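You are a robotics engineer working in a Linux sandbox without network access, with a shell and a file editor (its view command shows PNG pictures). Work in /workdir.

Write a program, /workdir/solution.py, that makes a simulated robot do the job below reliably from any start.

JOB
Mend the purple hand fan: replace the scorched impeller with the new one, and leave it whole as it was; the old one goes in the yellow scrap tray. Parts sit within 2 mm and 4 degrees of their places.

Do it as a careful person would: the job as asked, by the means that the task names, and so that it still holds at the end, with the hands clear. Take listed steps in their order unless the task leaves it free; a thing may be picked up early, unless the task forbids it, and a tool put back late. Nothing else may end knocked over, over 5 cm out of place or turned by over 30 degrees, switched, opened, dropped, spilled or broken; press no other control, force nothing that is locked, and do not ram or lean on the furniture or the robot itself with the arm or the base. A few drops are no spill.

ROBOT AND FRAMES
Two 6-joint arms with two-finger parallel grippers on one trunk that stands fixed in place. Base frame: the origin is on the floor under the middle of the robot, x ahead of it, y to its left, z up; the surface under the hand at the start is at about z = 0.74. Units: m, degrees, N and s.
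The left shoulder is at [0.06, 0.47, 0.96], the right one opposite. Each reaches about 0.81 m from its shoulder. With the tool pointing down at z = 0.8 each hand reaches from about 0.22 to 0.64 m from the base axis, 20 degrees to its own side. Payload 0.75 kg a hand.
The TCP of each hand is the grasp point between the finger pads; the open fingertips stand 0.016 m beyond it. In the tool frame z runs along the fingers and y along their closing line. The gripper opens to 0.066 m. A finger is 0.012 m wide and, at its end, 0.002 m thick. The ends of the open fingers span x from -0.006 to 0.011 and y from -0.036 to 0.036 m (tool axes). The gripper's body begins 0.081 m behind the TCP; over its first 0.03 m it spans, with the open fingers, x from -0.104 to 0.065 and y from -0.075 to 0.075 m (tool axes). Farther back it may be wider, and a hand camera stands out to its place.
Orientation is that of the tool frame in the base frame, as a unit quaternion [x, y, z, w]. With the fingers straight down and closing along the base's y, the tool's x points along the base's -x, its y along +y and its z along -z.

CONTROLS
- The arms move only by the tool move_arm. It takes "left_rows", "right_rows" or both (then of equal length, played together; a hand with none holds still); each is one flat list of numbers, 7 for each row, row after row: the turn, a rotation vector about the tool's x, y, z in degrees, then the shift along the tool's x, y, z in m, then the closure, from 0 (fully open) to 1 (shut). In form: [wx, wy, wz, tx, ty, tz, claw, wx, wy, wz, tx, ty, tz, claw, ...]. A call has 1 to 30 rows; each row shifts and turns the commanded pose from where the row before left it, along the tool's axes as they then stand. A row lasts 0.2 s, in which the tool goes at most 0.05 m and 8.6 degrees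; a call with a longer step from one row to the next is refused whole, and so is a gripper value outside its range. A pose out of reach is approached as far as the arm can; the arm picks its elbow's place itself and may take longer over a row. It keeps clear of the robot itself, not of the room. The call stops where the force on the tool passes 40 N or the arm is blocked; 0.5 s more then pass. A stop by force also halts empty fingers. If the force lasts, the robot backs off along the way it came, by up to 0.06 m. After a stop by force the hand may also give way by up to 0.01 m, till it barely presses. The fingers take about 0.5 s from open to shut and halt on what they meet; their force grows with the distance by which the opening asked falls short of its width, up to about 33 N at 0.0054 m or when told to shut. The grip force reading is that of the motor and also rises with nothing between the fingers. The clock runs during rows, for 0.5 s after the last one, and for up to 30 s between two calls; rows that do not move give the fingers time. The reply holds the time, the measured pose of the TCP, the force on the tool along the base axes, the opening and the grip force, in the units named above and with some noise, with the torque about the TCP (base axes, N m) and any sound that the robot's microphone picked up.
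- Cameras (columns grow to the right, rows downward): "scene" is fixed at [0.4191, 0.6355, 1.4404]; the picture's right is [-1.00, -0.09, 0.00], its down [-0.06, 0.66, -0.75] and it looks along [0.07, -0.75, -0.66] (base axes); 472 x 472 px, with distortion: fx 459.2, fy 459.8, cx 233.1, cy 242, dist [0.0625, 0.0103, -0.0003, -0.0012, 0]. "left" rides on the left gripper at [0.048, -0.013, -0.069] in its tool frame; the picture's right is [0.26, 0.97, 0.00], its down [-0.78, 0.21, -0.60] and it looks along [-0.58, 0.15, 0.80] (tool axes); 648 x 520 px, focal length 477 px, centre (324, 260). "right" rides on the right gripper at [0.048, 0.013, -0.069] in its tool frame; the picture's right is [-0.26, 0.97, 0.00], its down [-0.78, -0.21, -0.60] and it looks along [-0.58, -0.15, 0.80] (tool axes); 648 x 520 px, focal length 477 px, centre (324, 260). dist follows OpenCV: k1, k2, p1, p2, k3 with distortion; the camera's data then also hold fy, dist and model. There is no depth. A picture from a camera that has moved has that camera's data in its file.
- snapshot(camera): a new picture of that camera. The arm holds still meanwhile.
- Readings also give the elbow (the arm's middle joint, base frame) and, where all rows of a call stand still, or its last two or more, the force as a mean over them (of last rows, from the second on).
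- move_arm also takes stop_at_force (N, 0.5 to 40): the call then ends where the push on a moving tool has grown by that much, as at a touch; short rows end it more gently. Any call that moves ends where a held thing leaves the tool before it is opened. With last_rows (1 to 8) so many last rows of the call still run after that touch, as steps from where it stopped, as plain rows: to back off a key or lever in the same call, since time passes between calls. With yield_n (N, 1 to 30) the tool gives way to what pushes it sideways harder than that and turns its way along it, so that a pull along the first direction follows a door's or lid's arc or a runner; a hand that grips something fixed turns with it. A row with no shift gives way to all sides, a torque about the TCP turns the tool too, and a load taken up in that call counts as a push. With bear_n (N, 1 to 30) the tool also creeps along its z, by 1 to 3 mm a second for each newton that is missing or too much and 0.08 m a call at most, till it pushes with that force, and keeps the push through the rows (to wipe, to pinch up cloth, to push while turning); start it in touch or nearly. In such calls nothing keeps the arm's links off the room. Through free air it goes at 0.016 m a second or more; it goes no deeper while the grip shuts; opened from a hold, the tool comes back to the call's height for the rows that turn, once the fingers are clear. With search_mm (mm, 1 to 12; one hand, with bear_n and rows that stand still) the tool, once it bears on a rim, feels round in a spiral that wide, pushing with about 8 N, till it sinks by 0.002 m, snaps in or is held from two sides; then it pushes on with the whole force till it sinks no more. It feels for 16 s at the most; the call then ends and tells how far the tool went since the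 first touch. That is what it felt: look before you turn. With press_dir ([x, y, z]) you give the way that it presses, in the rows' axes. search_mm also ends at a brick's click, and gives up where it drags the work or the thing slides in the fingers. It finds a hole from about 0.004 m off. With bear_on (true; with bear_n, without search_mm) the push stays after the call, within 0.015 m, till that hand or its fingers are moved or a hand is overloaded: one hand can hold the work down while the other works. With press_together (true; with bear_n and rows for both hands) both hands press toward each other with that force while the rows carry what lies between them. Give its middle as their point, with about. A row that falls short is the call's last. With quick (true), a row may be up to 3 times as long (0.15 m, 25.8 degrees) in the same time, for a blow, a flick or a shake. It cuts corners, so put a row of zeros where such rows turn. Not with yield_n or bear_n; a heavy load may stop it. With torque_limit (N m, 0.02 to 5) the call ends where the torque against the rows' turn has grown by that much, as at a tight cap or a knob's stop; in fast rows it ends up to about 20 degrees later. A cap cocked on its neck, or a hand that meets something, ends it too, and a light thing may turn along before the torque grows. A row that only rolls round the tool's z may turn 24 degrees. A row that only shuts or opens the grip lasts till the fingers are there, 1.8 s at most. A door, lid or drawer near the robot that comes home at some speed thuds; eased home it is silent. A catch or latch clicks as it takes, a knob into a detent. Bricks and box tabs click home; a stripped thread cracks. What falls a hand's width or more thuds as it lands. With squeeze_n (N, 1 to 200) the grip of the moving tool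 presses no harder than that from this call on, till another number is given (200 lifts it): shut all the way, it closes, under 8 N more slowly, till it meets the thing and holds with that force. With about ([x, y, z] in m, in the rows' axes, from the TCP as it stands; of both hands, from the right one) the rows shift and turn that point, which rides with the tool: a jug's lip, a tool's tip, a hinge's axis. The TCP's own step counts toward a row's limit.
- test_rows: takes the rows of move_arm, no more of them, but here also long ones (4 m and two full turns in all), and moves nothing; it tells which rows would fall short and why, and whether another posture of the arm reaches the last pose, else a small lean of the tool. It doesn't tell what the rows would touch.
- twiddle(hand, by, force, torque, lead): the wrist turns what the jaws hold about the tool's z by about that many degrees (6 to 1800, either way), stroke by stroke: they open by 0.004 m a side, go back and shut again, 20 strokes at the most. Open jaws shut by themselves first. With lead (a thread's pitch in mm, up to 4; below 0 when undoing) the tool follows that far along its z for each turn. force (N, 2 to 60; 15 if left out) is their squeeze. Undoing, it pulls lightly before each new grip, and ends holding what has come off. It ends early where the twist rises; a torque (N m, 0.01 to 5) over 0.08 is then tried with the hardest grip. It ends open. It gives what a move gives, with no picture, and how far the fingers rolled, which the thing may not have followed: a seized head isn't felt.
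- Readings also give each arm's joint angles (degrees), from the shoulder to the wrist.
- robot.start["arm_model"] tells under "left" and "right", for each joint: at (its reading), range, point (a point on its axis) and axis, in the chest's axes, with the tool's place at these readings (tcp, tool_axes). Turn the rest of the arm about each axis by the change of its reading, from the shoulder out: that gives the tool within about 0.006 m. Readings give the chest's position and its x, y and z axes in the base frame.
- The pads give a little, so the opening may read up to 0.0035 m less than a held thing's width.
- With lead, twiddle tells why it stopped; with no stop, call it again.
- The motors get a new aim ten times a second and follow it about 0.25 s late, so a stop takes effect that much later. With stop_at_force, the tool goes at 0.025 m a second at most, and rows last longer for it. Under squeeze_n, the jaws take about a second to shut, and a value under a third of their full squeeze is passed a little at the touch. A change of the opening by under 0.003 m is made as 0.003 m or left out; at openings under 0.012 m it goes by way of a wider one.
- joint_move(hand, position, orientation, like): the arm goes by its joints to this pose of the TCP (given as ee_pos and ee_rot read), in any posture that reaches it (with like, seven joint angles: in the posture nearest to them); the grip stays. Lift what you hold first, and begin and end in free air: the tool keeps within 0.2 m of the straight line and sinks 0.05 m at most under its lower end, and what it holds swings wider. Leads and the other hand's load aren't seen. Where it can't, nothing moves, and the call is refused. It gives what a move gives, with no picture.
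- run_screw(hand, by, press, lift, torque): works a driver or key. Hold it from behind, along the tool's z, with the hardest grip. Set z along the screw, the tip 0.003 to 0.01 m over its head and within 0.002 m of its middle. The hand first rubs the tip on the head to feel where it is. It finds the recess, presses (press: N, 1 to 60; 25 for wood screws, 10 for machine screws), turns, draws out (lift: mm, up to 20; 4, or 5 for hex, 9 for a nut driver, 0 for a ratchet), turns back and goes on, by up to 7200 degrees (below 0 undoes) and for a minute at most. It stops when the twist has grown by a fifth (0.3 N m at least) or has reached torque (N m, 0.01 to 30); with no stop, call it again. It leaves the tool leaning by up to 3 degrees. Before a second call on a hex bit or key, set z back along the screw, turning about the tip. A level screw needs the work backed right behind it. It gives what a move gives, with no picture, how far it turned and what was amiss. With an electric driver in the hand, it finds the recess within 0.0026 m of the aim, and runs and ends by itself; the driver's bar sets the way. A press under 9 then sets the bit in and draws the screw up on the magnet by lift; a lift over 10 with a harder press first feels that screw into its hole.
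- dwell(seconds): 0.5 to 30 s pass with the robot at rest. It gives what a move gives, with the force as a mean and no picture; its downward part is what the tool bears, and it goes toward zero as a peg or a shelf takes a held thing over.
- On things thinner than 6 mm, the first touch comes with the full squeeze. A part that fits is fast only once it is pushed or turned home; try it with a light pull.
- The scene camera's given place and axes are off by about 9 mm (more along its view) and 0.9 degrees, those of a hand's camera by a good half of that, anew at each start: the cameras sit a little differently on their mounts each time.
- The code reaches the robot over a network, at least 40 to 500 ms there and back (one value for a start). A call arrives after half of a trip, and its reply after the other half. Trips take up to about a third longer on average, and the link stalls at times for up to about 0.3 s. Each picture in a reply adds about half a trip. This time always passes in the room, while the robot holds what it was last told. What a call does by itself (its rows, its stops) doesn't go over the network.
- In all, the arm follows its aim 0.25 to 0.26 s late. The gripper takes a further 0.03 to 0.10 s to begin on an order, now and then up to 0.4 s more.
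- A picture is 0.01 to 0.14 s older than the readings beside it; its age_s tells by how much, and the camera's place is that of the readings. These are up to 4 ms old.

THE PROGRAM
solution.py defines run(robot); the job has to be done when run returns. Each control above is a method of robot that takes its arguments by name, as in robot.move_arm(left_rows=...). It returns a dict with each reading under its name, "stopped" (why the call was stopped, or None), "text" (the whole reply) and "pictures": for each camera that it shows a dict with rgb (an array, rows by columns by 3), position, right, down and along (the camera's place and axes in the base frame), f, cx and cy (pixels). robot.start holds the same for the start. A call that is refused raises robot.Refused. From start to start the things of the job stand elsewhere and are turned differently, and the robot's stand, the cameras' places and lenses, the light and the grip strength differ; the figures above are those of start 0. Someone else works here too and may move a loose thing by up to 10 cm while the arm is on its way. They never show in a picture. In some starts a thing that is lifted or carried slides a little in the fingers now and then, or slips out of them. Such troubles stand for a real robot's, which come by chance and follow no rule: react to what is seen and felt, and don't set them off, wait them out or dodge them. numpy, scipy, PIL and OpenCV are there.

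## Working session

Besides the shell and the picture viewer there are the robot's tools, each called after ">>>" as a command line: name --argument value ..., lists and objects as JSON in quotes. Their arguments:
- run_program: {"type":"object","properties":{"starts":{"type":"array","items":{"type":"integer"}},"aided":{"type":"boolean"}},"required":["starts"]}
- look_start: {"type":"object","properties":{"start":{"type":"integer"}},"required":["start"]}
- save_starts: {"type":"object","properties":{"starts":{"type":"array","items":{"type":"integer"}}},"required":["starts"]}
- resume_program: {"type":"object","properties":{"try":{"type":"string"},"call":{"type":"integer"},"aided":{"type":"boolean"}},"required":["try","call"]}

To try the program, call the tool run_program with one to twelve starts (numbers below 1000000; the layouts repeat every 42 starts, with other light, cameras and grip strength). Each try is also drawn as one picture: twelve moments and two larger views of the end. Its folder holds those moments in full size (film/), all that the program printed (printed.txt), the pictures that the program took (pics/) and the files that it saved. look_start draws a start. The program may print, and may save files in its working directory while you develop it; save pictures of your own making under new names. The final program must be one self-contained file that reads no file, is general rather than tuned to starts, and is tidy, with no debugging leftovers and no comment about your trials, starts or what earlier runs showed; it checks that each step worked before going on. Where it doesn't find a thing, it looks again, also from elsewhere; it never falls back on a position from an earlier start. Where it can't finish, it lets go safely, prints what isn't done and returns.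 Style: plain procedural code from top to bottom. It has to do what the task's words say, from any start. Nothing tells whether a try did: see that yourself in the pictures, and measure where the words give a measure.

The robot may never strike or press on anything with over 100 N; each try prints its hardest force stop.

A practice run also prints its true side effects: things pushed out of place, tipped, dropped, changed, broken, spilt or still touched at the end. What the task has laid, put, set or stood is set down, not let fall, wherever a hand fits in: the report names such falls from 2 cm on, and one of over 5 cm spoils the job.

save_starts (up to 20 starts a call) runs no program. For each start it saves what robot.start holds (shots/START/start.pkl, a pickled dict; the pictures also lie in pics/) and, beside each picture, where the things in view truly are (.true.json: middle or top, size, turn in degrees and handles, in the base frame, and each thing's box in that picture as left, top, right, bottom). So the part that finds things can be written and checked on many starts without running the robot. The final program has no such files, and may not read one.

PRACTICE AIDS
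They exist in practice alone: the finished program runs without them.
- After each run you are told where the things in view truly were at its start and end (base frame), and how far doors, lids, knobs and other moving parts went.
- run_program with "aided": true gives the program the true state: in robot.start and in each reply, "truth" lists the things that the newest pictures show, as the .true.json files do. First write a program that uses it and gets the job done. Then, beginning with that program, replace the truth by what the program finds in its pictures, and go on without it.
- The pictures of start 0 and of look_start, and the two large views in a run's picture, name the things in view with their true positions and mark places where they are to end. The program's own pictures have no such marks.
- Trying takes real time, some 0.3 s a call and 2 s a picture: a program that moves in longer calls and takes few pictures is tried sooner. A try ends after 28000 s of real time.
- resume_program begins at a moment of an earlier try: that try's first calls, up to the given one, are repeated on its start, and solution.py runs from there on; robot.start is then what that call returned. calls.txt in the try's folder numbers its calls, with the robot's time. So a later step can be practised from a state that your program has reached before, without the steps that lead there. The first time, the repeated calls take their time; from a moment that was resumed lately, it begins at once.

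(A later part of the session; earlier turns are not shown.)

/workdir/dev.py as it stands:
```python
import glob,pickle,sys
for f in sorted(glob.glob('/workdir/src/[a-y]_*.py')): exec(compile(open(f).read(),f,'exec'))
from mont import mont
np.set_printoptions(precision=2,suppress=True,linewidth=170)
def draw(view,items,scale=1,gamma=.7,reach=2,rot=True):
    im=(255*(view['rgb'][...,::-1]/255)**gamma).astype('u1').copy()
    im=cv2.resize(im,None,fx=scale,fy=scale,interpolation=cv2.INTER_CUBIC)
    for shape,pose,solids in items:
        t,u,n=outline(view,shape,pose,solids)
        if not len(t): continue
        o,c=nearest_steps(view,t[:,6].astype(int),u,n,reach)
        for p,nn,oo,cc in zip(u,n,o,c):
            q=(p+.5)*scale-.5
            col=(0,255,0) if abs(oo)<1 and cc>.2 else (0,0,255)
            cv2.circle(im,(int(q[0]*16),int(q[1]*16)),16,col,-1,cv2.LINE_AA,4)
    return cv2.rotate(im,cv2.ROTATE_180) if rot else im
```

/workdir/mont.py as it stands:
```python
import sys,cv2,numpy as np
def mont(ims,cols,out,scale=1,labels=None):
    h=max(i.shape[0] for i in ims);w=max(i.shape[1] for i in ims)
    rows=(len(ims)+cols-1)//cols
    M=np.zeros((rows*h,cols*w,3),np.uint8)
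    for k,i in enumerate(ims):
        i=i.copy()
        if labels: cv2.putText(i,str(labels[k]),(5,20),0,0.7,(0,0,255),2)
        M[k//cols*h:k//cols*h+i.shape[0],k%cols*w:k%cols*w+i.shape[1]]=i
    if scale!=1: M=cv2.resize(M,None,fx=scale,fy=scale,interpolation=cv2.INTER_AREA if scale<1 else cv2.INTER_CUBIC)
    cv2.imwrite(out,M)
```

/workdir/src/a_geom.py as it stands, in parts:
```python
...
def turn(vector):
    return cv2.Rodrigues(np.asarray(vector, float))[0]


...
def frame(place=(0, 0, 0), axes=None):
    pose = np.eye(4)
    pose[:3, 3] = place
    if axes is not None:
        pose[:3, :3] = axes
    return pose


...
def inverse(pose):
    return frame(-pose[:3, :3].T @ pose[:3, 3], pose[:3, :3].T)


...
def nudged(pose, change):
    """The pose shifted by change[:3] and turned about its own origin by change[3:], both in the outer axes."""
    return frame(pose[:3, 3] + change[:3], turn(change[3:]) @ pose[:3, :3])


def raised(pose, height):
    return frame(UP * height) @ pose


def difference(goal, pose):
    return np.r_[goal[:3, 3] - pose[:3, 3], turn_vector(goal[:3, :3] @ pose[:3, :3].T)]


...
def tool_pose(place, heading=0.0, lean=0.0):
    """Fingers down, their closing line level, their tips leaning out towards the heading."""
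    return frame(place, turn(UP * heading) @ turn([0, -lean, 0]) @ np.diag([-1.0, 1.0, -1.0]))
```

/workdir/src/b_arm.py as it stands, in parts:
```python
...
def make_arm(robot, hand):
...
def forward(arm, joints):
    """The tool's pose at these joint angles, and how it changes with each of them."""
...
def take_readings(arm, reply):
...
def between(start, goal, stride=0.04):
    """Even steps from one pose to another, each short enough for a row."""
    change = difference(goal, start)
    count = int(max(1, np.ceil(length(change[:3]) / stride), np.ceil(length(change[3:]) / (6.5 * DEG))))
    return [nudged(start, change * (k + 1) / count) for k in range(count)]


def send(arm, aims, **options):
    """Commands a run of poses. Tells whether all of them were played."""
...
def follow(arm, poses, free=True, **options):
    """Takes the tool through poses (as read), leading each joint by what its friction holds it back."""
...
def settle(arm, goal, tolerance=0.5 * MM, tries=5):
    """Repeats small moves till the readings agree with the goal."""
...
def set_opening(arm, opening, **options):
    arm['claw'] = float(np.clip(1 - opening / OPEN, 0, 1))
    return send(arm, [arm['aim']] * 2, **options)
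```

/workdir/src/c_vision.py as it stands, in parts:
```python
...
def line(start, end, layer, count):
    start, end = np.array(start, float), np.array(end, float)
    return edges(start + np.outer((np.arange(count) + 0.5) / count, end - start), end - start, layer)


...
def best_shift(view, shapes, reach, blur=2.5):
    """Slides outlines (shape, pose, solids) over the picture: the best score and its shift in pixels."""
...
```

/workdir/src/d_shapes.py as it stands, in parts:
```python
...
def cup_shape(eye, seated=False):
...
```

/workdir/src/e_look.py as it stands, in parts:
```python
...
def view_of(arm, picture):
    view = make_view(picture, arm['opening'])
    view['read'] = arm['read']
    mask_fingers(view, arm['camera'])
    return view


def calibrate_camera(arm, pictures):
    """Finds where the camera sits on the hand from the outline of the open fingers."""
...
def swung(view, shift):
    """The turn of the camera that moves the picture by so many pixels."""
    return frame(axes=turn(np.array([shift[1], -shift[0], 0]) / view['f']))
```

View /workdir/v/a.png

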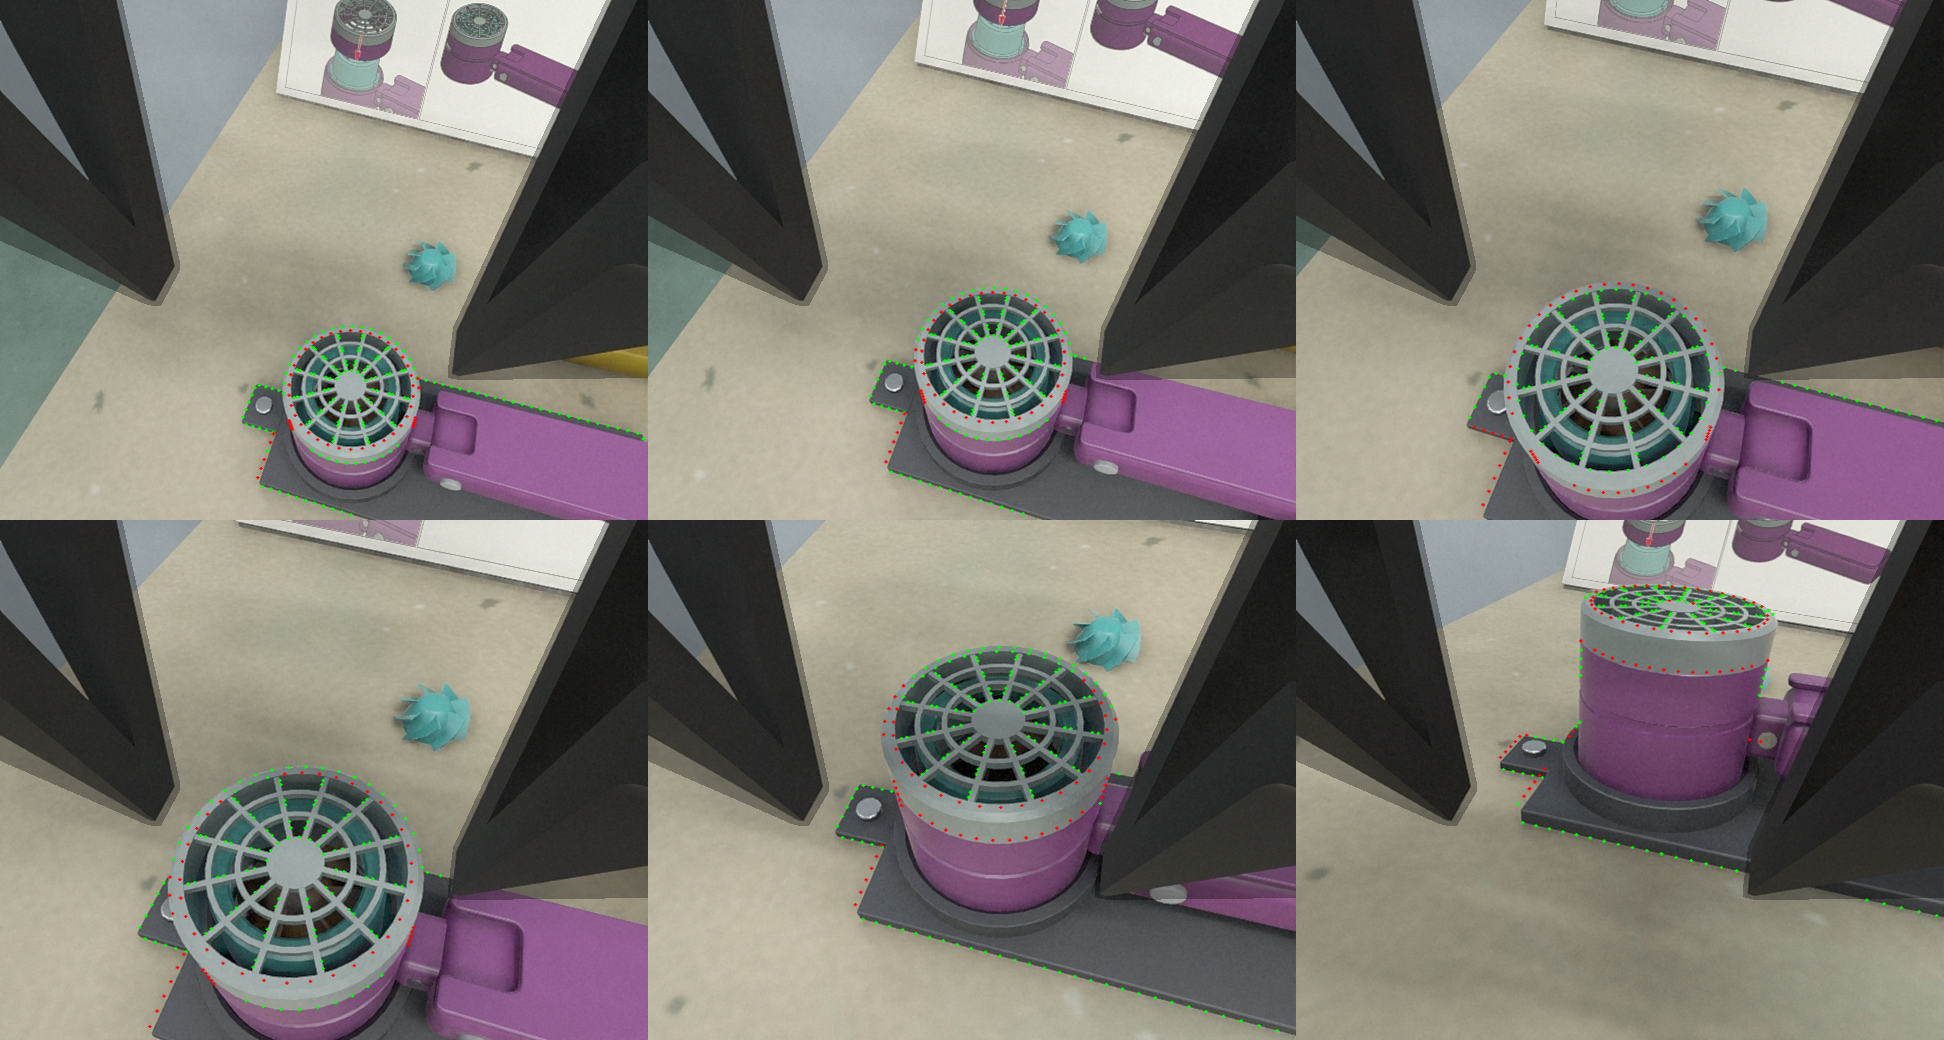

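```bash
cd /workdir; cat > build.sh <<'E'
#!/bin/bash
cd /workdir; cat src/[a-y]_*.py "$@" > solution.py; python3 -m py_compile solution.py
E
chmod +x build.sh; cat > x_common.py <<'E'

import pickle
np.set_printoptions(precision=2,suppress=True,linewidth=170)
LOG=[]
def shot(arm,tag):
    pic=arm['robot'].snapshot(camera=arm['hand'])
    LOG.append(dict(tag=tag,pic=pic['pictures'][arm['hand']],read=arm['read'],joints=arm['joints'],opening=arm['opening'],camera=arm['camera'],hand=arm['hand'],truth=pic.get('truth'),lead=arm['lead']))
    return view_of(arm,pic['pictures'][arm['hand']])
def go(arm,goal,stride=0.04,**k): return follow(arm,between(arm['read'],goal,stride),**k)
def say(arm,tag,goal=None):
    r=arm['reply'];h=arm['hand']
    print(tag,'t',r['clock'],'miss',None if goal is None else difference(arm['read'],goal)/POSE_STEP,'F',arm['force'],'w',arm['opening'],r[h+'_grasp_force'],r['stopped'],[l for l in r['text'].split('\n') if ':' not in l or 'sound' in l or 'hear' in l])
def tru(view_or_none,name):
    for t in (LOG[-1]['truth'] or []):
        if t['name']==name and 'centre' in t: return t
def dump(): pickle.dump(LOG,open('log.pkl','wb'))
def fan_fit(arm,v,fan,bias,cup=True):
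    cam=bias@v['read']@arm['camera']
    sol=lambda c:[(inverse(c)@fan,30.5,0,68 if cup else 42),(inverse(c)@fan@frame([0,-.092,0]),(19,54),0,46)]
    items=lambda c:[(lambda e:cup_shape(e,True),inverse(c)@raised(fan,.042),())]*cup+[(plate_shape,inverse(c)@fan,sol(c))]
    sc,sh=best_shift(v,items(cam),70);cam=cam@swung(v,sh)
    f=fit(lambda x:[(v,*it) for it in items(nudged(cam,x))],POSE_STEP*[10,10,10,4,4,4])
    tool=nudged(cam,f['x'])@inverse(arm['camera'])
    print('fan fit',round(sc,2),difference(tool,v['read'])/POSE_STEP,np.array(f['share']))
    return tool@inverse(v['read'])
E
cat > x1.py <<'E'
def run(robot):
    L=make_arm(robot,'left');R=make_arm(robot,'right')
    fan=frame([.405,.095,.74])
    go(R,tool_pose([.3,-.3,1.0]))
    go(L,tool_pose([.33,.1,.95]))
    shot(L,'cal');print(calibrate_camera(L,[robot.start['pictures']['left'],LOG[-1]['pic']]))
    LOG.clear()
    bias=np.eye(4)
    for p,hd,ln in (([.33,.06,.9],0,0),([.40,.05,.9],-40,-10),([.37,.05,.86],20,10),([.34,.09,.82],0,25),([.38,.13,.84],-60,20),([.40,.03,.88],-90,0),([.385,.095,.85],0,10)):
        g=tool_pose(p,hd*DEG,ln*DEG);go(L,g);say(L,'go',g);settle(L,g);say(L,'settled',g);bias=fan_fit(L,shot(L,'whole'),fan,bias)
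    tip=frame([-.0031,0,-.016])
    at=lambda z:tool_pose(fan[:3,3]+UP*z*MM,0,10*DEG)@tip
    for z in(90,76,76):
        g=inverse(bias)@at(z);go(L,g,0.01);say(L,'go',g);settle(L,g,0.3*MM);say(L,'settled',g);bias=fan_fit(L,shot(L,'whole'),fan,bias)
    g=inverse(bias)@at(50);go(L,g,0.004);say(L,'down',g);shot(L,'around');settle(L,g);say(L,'down',g)
    set_opening(L,0,squeeze_n=15);say(L,'shut',g);shot(L,'gripped')
    for z in(53,57,62,70,80,95):
        g=inverse(bias)@at(z);go(L,g,0.003,free=False);say(L,'up %d'%z,g);shot(L,'lift');print(tru(0,'rear cup'),tru(0,'rejected hand fan'))
    robot.snapshot(camera='scene')
    dump()
E
./build.sh x_common.py x1.py
```

```text
(no output)
```

>>> run_program --starts '[2]' --aided true

```text
start 2: the program ran to its end; ended at 83 s after 78 calls; force stops 0; side effects: rw fan was pushed out of place; rw cup is still touched; picture: runs/006_start2/film.png
truly, at the start (base frame, m): air duct middle [0.405, 0.095, 0.792], turned -90.0 degrees; new impeller middle [0.25, 0.003, 0.747], turned -24.0 degrees; rear cup middle [0.405, 0.095, 0.796], turned -90.0 degrees; scorched impeller middle [0.405, 0.095, 0.791], turned -90.0 degrees; yellow scrap tray top [0.52, -0.055, 0.744], turned -90.0 degrees; rejected hand fan middle [0.405, 0.038, 0.768], turned -90.0 degrees; yellow scrap tray middle [0.52, -0.055, 0.752], turned -90.0 degrees; guide pillar middle [0.51, -0.377, 0.766], turned -90.0 degrees
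truly, at the end (base frame, m): air duct middle [0.407, 0.096, 0.835], turned -90.0 degrees; new impeller middle [0.25, 0.003, 0.747], turned -24.0 degrees; rear cup middle [0.407, 0.096, 0.839], turned -90.0 degrees; scorched impeller middle [0.407, 0.096, 0.834], turned -90.0 degrees; yellow scrap tray top [0.52, -0.055, 0.744], turned -90.0 degrees; rejected hand fan middle [0.408, 0.039, 0.811], turned -90.0 degrees; yellow scrap tray middle [0.52, -0.055, 0.752], turned -90.0 degrees; guide pillar middle [0.51, -0.377, 0.766], turned -90.0 degrees; guide pillar middle [0.51, -0.422, 0.766], turned -90.0 degrees; guide pillar middle [0.51, -0.467, 0.766], turned -90.0 degrees; pillar block middle [0.51, -0.445, 0.748], turned -90.0 degrees; hand fan leaflet middle [0.774, 0.044, 0.873], turned -71.0 degrees; core insert middle [0.595, -0.43, 0.756], turned -90.0 degrees; core insert middle [0.595, -0.505, 0.756], turned -90.0 degrees
down t 69.6 miss [-0.13  0.34 -0.    0.03  0.07  0.05] F [ 2.1 -1.6  1.3] w 0.066 0.0 None []
shut t 70.9 miss [-0.13  0.74 -0.    0.14  0.19  0.05] F [ 1.7 -0.6  0.4] w 0.0615 12.2 None []
up 53 t 72.3 miss [-1.05  1.27 -2.6   0.36  0.32  0.18] F [ 2.5 -2.9 -4.2] w 0.0615 14.1 None []
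{'name': 'rear cup', 'centre': [0.404, 0.095, 0.796], 'size': [0.062, 0.062, 0.027], 'yaw': -90.0, 'tilt': 0, 'foot_top_z': [0.783, 0.81]} {'name': 'rejected hand fan', 'centre': [0.404, 0.038, 0.768], 'size': [0.176, 0.062, 0.044], 'yaw': -90.0, 'tilt': 0, 'foot_top_z': [0.746, 0.79]}
up 57 t 74.0 miss [-0.11 -0.26 -1.59  0.04  0.07 -0.07] F [ 2.2 -2.8 -4. ] w 0.0615 12.9 None []
{'name': 'rear cup', 'centre': [0.405, 0.094, 0.801], 'size': [0.062, 0.062, 0.027], 'yaw': -90.0, 'tilt': 1, 'foot_top_z': [0.787, 0.815]} {'name': 'rejected hand fan', 'centre': [0.406, 0.037, 0.773], 'size': [0.176, 0.062, 0.044], 'yaw': -90.0, 'tilt': 1, 'foot_top_z': [0.751, 0.795]}
up 62 t 75.6 miss [-1.    0.75 -3.97  0.38  0.2  -0.05] F [ 0.  -1.  -4.1] w 0.0615 13.0 None []
{'name': 'rear cup', 'centre': [0.405, 0.095, 0.804], 'size': [0.062, 0.062, 0.027], 'yaw': -90.0, 'tilt': 1, 'foot_top_z': [0.79, 0.818]} {'name': 'rejected hand fan', 'centre': [0.405, 0.038, 0.776], 'size': [0.176, 0.062, 0.044], 'yaw': -90.0, 'tilt': 1, 'foot_top_z': [0.753, 0.798]}
up 70 t 77.7 miss [-1.62  1.59 -3.86  0.6   0.43 -0.04] F [-0.4 -0.8 -5.9] w 0.0615 12.8 None []
{'name': 'rear cup', 'centre': [0.405, 0.096, 0.812], 'size': [0.062, 0.062, 0.027], 'yaw': -90.0, 'tilt': 1, 'foot_top_z': [0.798, 0.826]} {'name': 'rejected hand fan', 'centre': [0.405, 0.04, 0.783], 'size': [0.176, 0.062, 0.044], 'yaw': -90.0, 'tilt': 1, 'foot_top_z': [0.76, 0.806]}
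up 80 t 79.7 miss [-1.61  1.31 -3.43  0.73  0.32 -0.14] F [ 1.2 -1.7 -4.7] w 0.0615 13.1 None []
{'name': 'rear cup', 'centre': [0.405, 0.096, 0.823], 'size': [0.062, 0.062, 0.027], 'yaw': -90.0, 'tilt': 1, 'foot_top_z': [0.809, 0.837]} {'name': 'rejected hand fan', 'centre': [0.406, 0.04, 0.794], 'size': [0.176, 0.062, 0.044], 'yaw': -90.0, 'tilt': 1, 'foot_top_z': [0.771, 0.817]}
up 95 t 82.2 miss [-0.2   0.14 -1.79  0.04  0.07 -0.07] F [ 2.7 -3.5 -3.9] w 0.0615 12.2 None []
{'name': 'rear cup', 'centre': [0.407, 0.096, 0.839], 'size': [0.062, 0.062, 0.027], 'yaw': -90.0, 'tilt': 1, 'foot_top_z': [0.825, 0.853]} {'name': 'rejected hand fan', 'centre': [0.408, 0.039, 0.811], 'size': [0.176, 0.062, 0.044], 'yaw': -90.0, 'tilt': 1, 'foot_top_z': [0.788, 0.833]}
```

```bash
cd /workdir; head -38 runs/006_start2/printed.txt | cut -c1-150; python3 -c "
from dev import *
L=pickle.load(open('runs/006_start2/log.pkl','rb'))
ims=[cv2.rotate(l['pic']['rgb'][...,::-1].copy(),cv2.ROTATE_180) for l in L]
mont([ims[i] for i in(1,4,5,9,11,-1)],3,'v/a.png')
"
```

```text
True
go t 5.9 miss [ 2.8   0.2  -0.7   0.23 -0.11  0.11] F [-4.7  6.   0.2] w 0.066 0.1 None []
settled t 11.1 miss [-1.    0.2  -1.3   0.23  0.23 -0.11] F [-2.3  4.9  0.1] w 0.066 0.2 None []
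fan fit 0.34 [ 4.57  0.13 -1.99  3.71 -2.32 -2.91] [0.81 0.87]
go t 13.6 miss [ 1.2  -1.4   1.1  -0.09 -0.32 -0.05] F [-7.9  9.6 -1.1] w 0.066 0.1 None []
settled t 16.7 miss [ 0.2  -0.2  -0.4  -0.06 -0.21 -0.04] F [ 8.8 -9.6  0.7] w 0.066 0.1 None []
fan fit 0.47 [ 2.6   1.28 -1.76  2.9  -2.45 -1.94] [0.72 0.96]
go t 19.9 miss [-1.3   0.9   0.3  -0.36  0.03 -0.14] F [ 5.5 -8.1 -1.3] w 0.066 0.0 None []
settled t 25.2 miss [ 0.6  -0.2   0.8  -0.   -0.14  0.11] F [-2.2  2.9  1.2] w 0.066 0.1 None []
fan fit 0.42 [ 3.41 -0.3   0.36  2.87 -2.63 -3.27] [0.75 0.69]
go t 27.1 miss [ 0.1   1.5   2.7  -0.05 -0.18  0.22] F [ 3.6 -4.9 -2.8] w 0.066 0.1 None []
settled t 28.2 miss [-0.1   0.3   0.8  -0.14 -0.18  0.09] F [-2.1  5.6  0.9] w 0.066 0.1 None []
fan fit 0.31 [ 2.48 -3.4   2.19  2.65 -2.12 -4.21] [0.79 0.63]
go t 31.3 miss [ 0.9  -0.6   1.5  -0.61 -0.25  0.23] F [-4.2  3.4  0.9] w 0.066 0.1 None []
settled t 32.4 miss [ 0.   -0.4   0.1  -0.21  0.18  0.1 ] F [-2.4  2.8  1.3] w 0.066 0.1 None []
fan fit 0.22 [-3.46  2.56 -0.5   3.28 -1.2  -4.45] [0.65 0.61]
go t 34.7 miss [-1.2  -1.1  -1.6   0.32  0.16 -0.32] F [-6.6  8.9  0.7] w 0.066 0.0 None []
settled t 39.9 miss [-0.6   1.3  -2.5   0.32  0.16 -0.  ] F [ 7.1 -9.3 -0.4] w 0.066 0.1 None []
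fan fit 0.45 [ 2.38 -1.46 -1.49  4.39 -2.77 -2.51] [0.55 0.96]
go t 43.9 miss [ 0.9  -1.1   3.   -0.46 -0.33 -0.04] F [ 3.4 -4.  -1.4] w 0.066 0.1 None []
settled t 45.9 miss [ 0.1   0.4   0.    0.1  -0.1   0.12] F [ 0.5 -0.5  1.1] w 0.066 0.1 None []
fan fit 0.45 [ 3.29  0.02 -0.66  3.05 -2.34 -3.62] [0.8  0.53]
go t 47.6 miss [ 0.15  0.84 -0.07  0.1   0.19 -0.2 ] F [-4.6  4.3 -0.1] w 0.066 0.0 None []
settled t 52.7 miss [-0.75 -0.56  0.23  0.09 -0.14  0.03] F [-1.8  1.5 -0.3] w 0.066 0.0 None []
fan fit 0.54 [ 2.26  0.23 -1.03  3.21 -2.47 -3.67] [0.77 0.33]
go t 54.2 miss [-0.5  -1.04  0.99 -0.2  -0.29 -0.15] F [ 0.8 -1.2  1.6] w 0.066 0.0 None []
settled t 59.4 miss [-0.6   1.06 -2.01  0.35  0.08 -0.01] F [-4.4  4.9  0.6] w 0.066 0.0 None []
fan fit 0.52 [ 2.31  0.33 -1.04  3.19 -2.27 -3.7 ] [0.77 0.31]
go t 60.7 miss [-0.97 -0.05  1.08 -0.24 -0.09  0.03] F [ 2.9 -4.1 -1. ] w 0.066 0.1 None []
settled t 65.9 miss [ 0.33 -0.25 -0.12 -0.12  0.03 -0.08] F [ 4.1 -4.  -2.6] w 0.066 0.0 None []
fan fit 0.54 [ 2.03  0.35 -1.24  3.24 -2.35 -3.7 ] [0.78 0.4 ]
down t 68.4 miss [ 0.67 -0.36  1.3   0.03  0.07  0.05] F [ 0.7 -0.4  1.7] w 0.066 0.1 None []
down t 69.6 miss [-0.13  0.34 -0.    0.03  0.07  0.05] F [ 2.1 -1.6  1.3] w 0.066 0.0 None []
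shut t 70.9 miss [-0.13  0.74 -0.    0.14  0.19  0.05] F [ 1.7 -0.6  0.4] w 0.0615 12.2 None []
up 53 t 72.3 miss [-1.05  1.27 -2.6   0.36  0.32  0.18] F [ 2.5 -2.9 -4.2] w 0.0615 14.1 None []
{'name': 'rear cup', 'centre': [0.404, 0.095, 0.796], 'size': [0.062, 0.062, 0.027], 'yaw': -90.0, 'tilt': 0, 'foot_top_z': [0.783, 0.81]} {'name': 'r
up 57 t 74.0 miss [-0.11 -0.26 -1.59  0.04  0.07 -0.07] F [ 2.2 -2.8 -4. ] w 0.0615 12.9 None []
{'name': 'rear cup', 'centre': [0.405, 0.094, 0.801], 'size': [0.062, 0.062, 0.027], 'yaw': -90.0, 'tilt': 1, 'foot_top_z': [0.787, 0.815]} {'name': '
```

View /workdir/v/a.png

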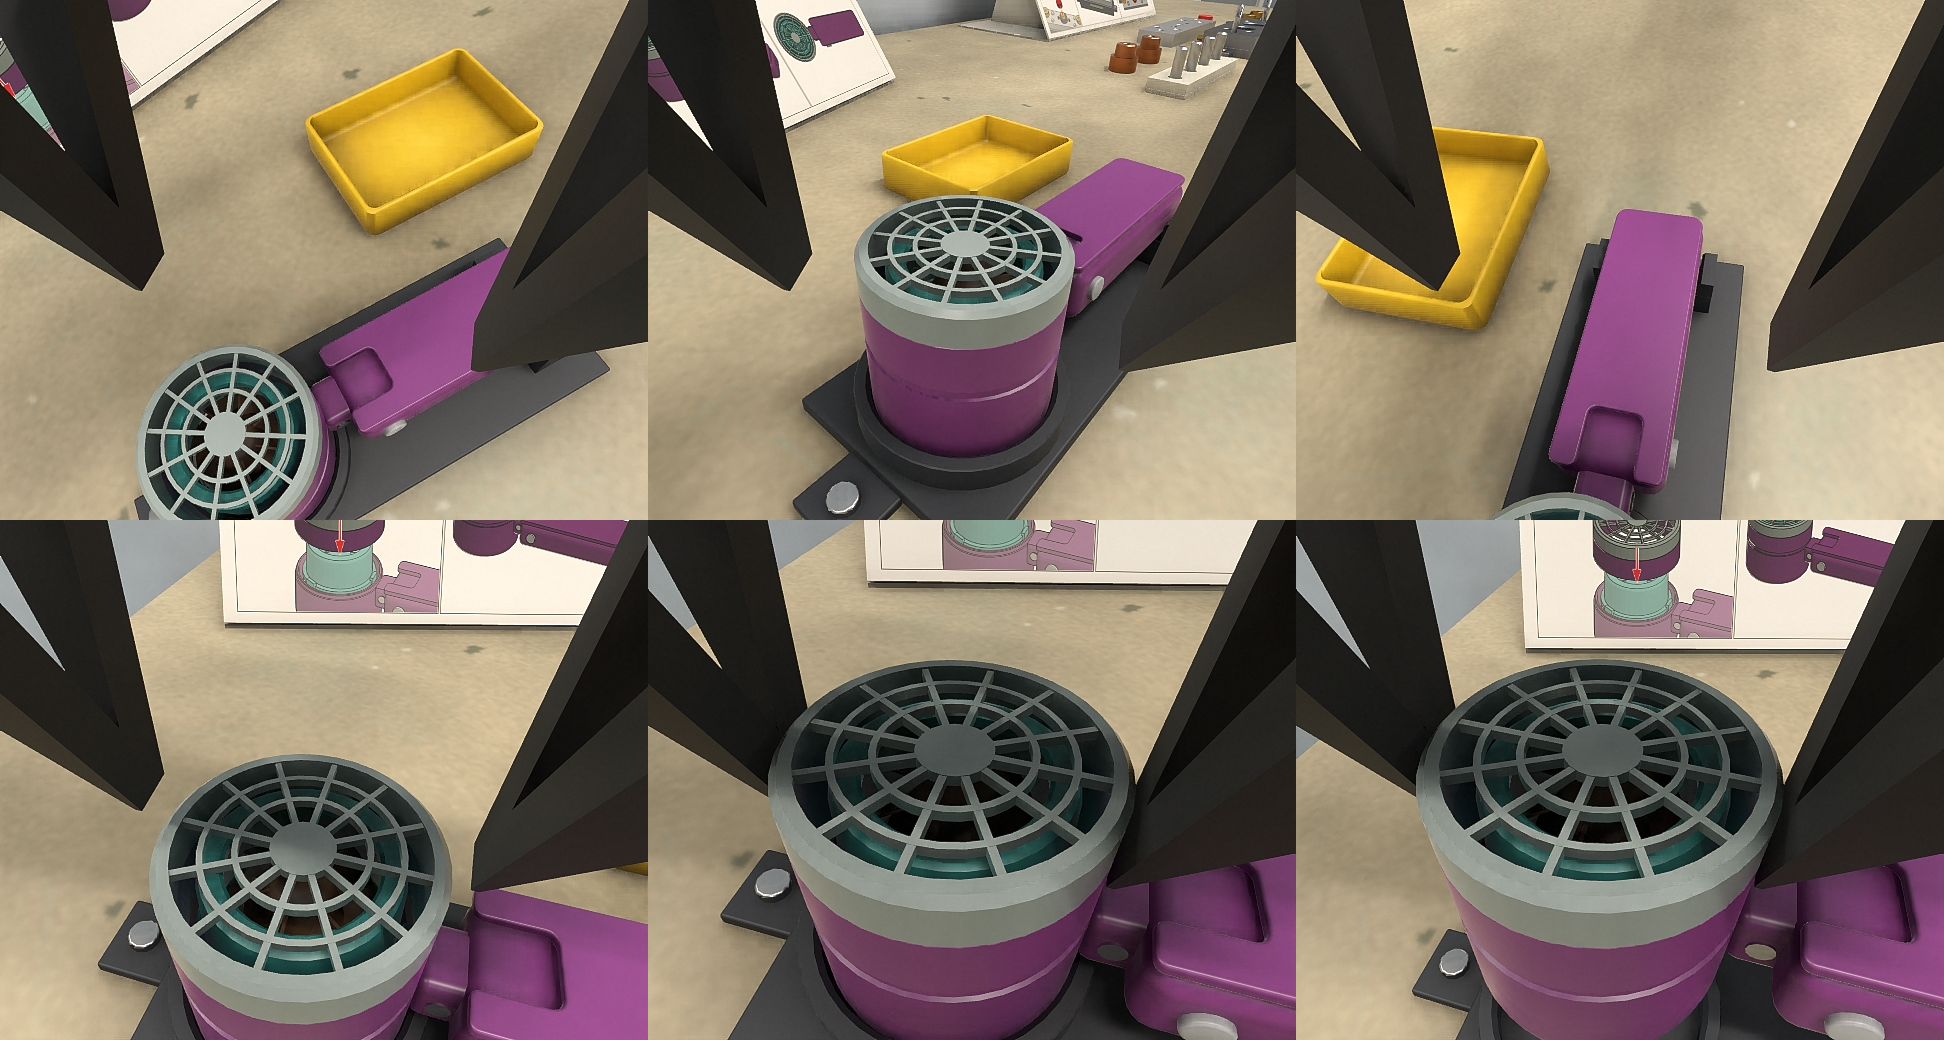

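```bash
cd /workdir; cat > x2.py <<'E'
def run(robot):
    L=make_arm(robot,'left')
    go(L,tool_pose([.405,.095,.87],-45*DEG,20*DEG))
    q0=L['joints'].copy();out=[]
    def cmd(dq,n=1,hold=0,tag=''):
        a=forward(L,q0+np.array(dq)*DEG)[0];c=difference(a,L['aim']);s=L['aim']
        send(L,[nudged(s,c*(k+1)/n) for k in range(n)]+[a]*hold)
        out.append((tag,np.array(dq,float),(L['joints']-q0)/DEG,L['reply']))
    sc=np.array([1,2.2,1.8,1,1,1.]);c=np.array([0,-.5,.25,0,-.2,0])
    for u in list(np.arange(0,.8,.05))+list(np.arange(.8,-.8,-.05))+list(np.arange(-.8,.01,.05)): cmd(c+u*sc,tag='ramp')
    for n,hold in((1,0),(1,2),(4,0),(4,2)):
        for u in(.5,-.3,.4,-.4,.5,-.5,.6,-.6,.35,-.35): cmd(c+u*sc,n,hold,tag=f'jump{n}{hold}')
    pickle.dump(out,open('log.pkl','wb'))
E
./build.sh x_common.py x2.py
```

```text
(no output)
```

>>> run_program --starts '[2]'

```text
start 2: the program ran to its end; ended at 111 s after 106 calls; force stops 0; side effects: none; picture: runs/007_start2/film.png
truly, at the start (base frame, m): air duct middle [0.405, 0.095, 0.792], turned -90.0 degrees; new impeller middle [0.25, 0.003, 0.747], turned -24.0 degrees; rear cup middle [0.405, 0.095, 0.796], turned -90.0 degrees; scorched impeller middle [0.405, 0.095, 0.791], turned -90.0 degrees; yellow scrap tray top [0.52, -0.055, 0.744], turned -90.0 degrees; rejected hand fan middle [0.405, 0.038, 0.768], turned -90.0 degrees; yellow scrap tray middle [0.52, -0.055, 0.752], turned -90.0 degrees; guide pillar middle [0.51, -0.377, 0.766], turned -90.0 degrees
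truly, at the end (base frame, m): air duct middle [0.405, 0.095, 0.792], turned -90.0 degrees; new impeller middle [0.25, 0.003, 0.747], turned -24.0 degrees; rear cup middle [0.405, 0.095, 0.796], turned -90.0 degrees; scorched impeller middle [0.405, 0.095, 0.791], turned -90.0 degrees; yellow scrap tray top [0.52, -0.055, 0.744], turned -90.0 degrees; rejected hand fan middle [0.405, 0.038, 0.768], turned -90.0 degrees; yellow scrap tray middle [0.52, -0.055, 0.752], turned -90.0 degrees; hand fan leaflet middle [0.774, 0.044, 0.873], turned -71.0 degrees; guide pillar middle [0.51, -0.377, 0.766], turned -90.0 degrees
```

```bash
cd /workdir; cat > plot.py <<'E'
import numpy as np,cv2
def plot(series,w=900,h=230,title=''):
    im=np.full((h,w,3),255,'u1');allv=np.concatenate([np.ravel(s) for s in series]);lo,hi=np.nanmin(allv),np.nanmax(allv);hi+=1e-9
    cols=[(200,0,0),(0,0,220),(0,150,0),(0,150,200),(150,0,150),(0,0,0)]
    Y=lambda v:int(h-10-(v-lo)/(hi-lo)*(h-20))
    st=10**np.floor(np.log10(hi-lo)-.3);st*=5 if (hi-lo)/st>12 else 1
    for g in np.arange(np.ceil(lo/st)*st,hi,st): cv2.line(im,(0,Y(g)),(w,Y(g)),(220,220,220));cv2.putText(im,'%.2g'%g,(0,Y(g)),0,.4,(0,0,0))
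    for s,c in zip(series,cols):
        P=[(int(30+i*(w-40)/max(len(s)-1,1)),Y(v)) for i,v in enumerate(s)]
        cv2.polylines(im,[np.array(P)],False,c,1,cv2.LINE_AA)
        for p in P: cv2.circle(im,p,2,c,-1)
    cv2.putText(im,title,(60,15),0,.5,(0,0,0));return im
E
python3 -c "
from dev import *
from plot import *
o=pickle.load(open(sorted(glob.glob('runs/*'))[-1]+'/log.pkl','rb'))
C=np.array([x[1] for x in o]);Q=np.array([x[2] for x in o])
mont([plot([C[:,j],Q[:,j]],title=str(j),h=300) for j in range(6)],2,'v/a.png')
"
```

```text
(no output)
```

View /workdir/v/a.png

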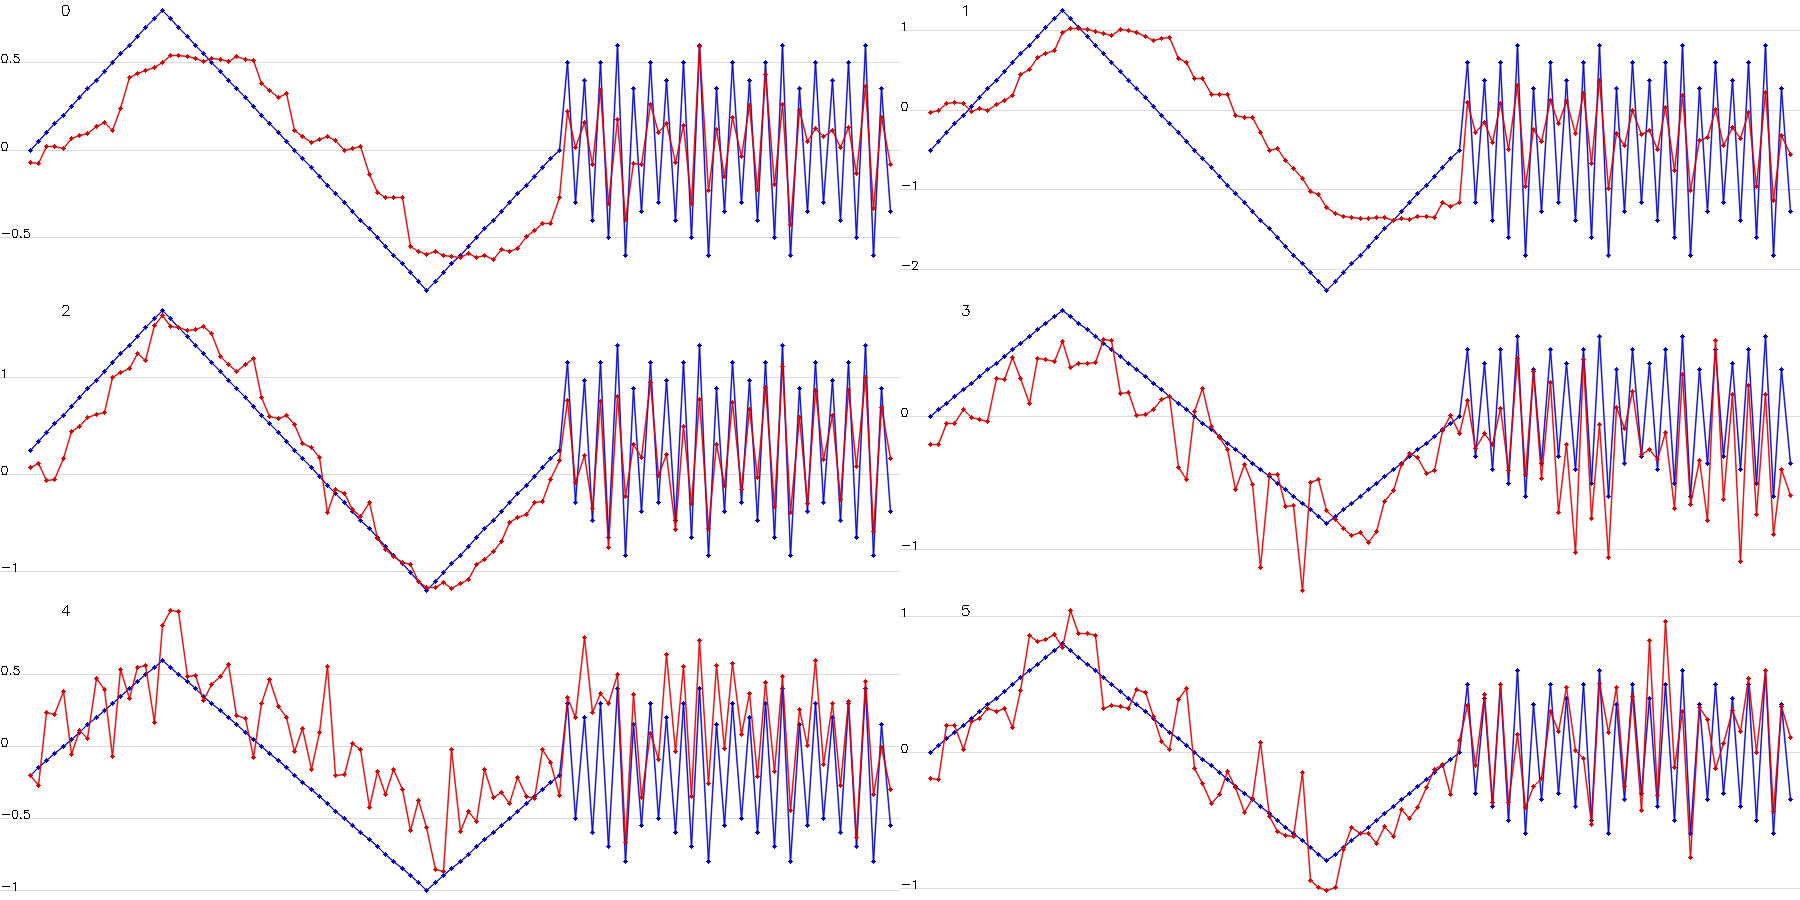

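```bash
cd /workdir; python3 -c "
from dev import *
from plot import *
o=pickle.load(open(sorted(glob.glob('runs/*'))[-1]+'/log.pkl','rb'))
class R:pass
r=R();r.start=pickle.load(open('shots/2/start.pkl','rb'));a=make_arm(r,'left')
take_readings(a,o[0][3]);q0=a['joints']-o[0][2]*DEG;P0=forward(a,q0)[0];print(q0/DEG);print(forward(a,q0)[1]*DEG/POSE_STEP[:,None])
Z=turn(UP*45*DEG);B=np.block([[Z,0*Z],[0*Z,Z]])
C=np.array([B@difference(forward(a,q0+x[1]*DEG)[0],P0)/POSE_STEP for x in o]);Q=np.array([B@difference(forward(a,q0+x[2]*DEG)[0],P0)/POSE_STEP for x in o])
mont([plot([C[:66,j],Q[:66,j]],title=str(j),h=300) for j in range(6)],2,'v/a.png')
for x in o[36:48]: print(x[3]['left_joint angles'],x[3]['left_force'],x[3]['left_wrist_torque'],x[3]['clock'])
"
```

```text
[47.81 24.9  94.94 -1.66 40.36  3.82]
[[-6.53 -1.06 -3.95 -1.69 -2.15  0.  ]
 [-6.01  1.16  4.36 -1.49  2.48  0.  ]
 [-0.   -8.87 -5.73 -0.06 -1.18 -0.  ]
 [ 0.    0.74  0.74 -0.58  0.75 -0.24]
 [ 0.    0.67  0.67  0.64  0.66  0.24]
 [-1.    0.   -0.    0.5   0.03  0.94]]
[47.9, 25.0, 0.0, 94.7, -1.9, 40.7, 3.6] [-0.1, 0.1, -3.5] [-0.08, -0.06, 0.04] 33.3
[47.8, 24.9, 0.0, 94.7, -2.1, 40.3, 3.5] [1.9, -1.7, -3.5] [0.01, 0.05, -0.04] 34.1
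[47.8, 24.8, 0.0, 94.7, -2.2, 40.2, 3.5] [1.0, -0.7, -3.3] [0.0, 0.03, -0.06] 35.0
[47.8, 24.8, 0.0, 94.6, -2.2, 40.3, 3.5] [-0.1, 0.0, -2.8] [-0.07, -0.05, -0.04] 35.8
[47.8, 24.6, 0.0, 94.6, -2.8, 40.2, 3.9] [0.6, -0.1, -2.9] [0.04, 0.07, -0.05] 36.6
[47.7, 24.5, 0.0, 94.6, -2.2, 40.0, 3.4] [0.5, -1.9, -3.2] [0.05, 0.01, 0.07] 37.5
[47.5, 24.4, 0.0, 94.3, -2.0, 40.1, 3.2] [-0.5, -0.2, -3.7] [-0.09, -0.06, 0.04] 38.3
[47.5, 24.2, 0.0, 94.3, -2.3, 39.9, 3.2] [2.4, -2.5, -1.9] [0.06, 0.09, 0.02] 39.1
[47.5, 24.2, 0.0, 94.1, -2.3, 40.1, 3.2] [0.2, -0.4, -3.4] [-0.1, -0.02, -0.02] 39.9
[47.5, 24.1, 0.0, 94.0, -2.9, 40.1, 3.5] [1.7, -1.0, -2.4] [0.04, 0.1, -0.04] 40.8
[47.3, 23.9, 0.0, 94.0, -2.3, 39.8, 3.0] [2.1, -2.6, -2.6] [0.07, 0.07, 0.05] 41.6
[47.2, 23.9, 0.0, 93.9, -2.1, 39.9, 2.8] [-0.1, -0.3, -2.8] [-0.05, -0.06, 0.05] 42.4
```

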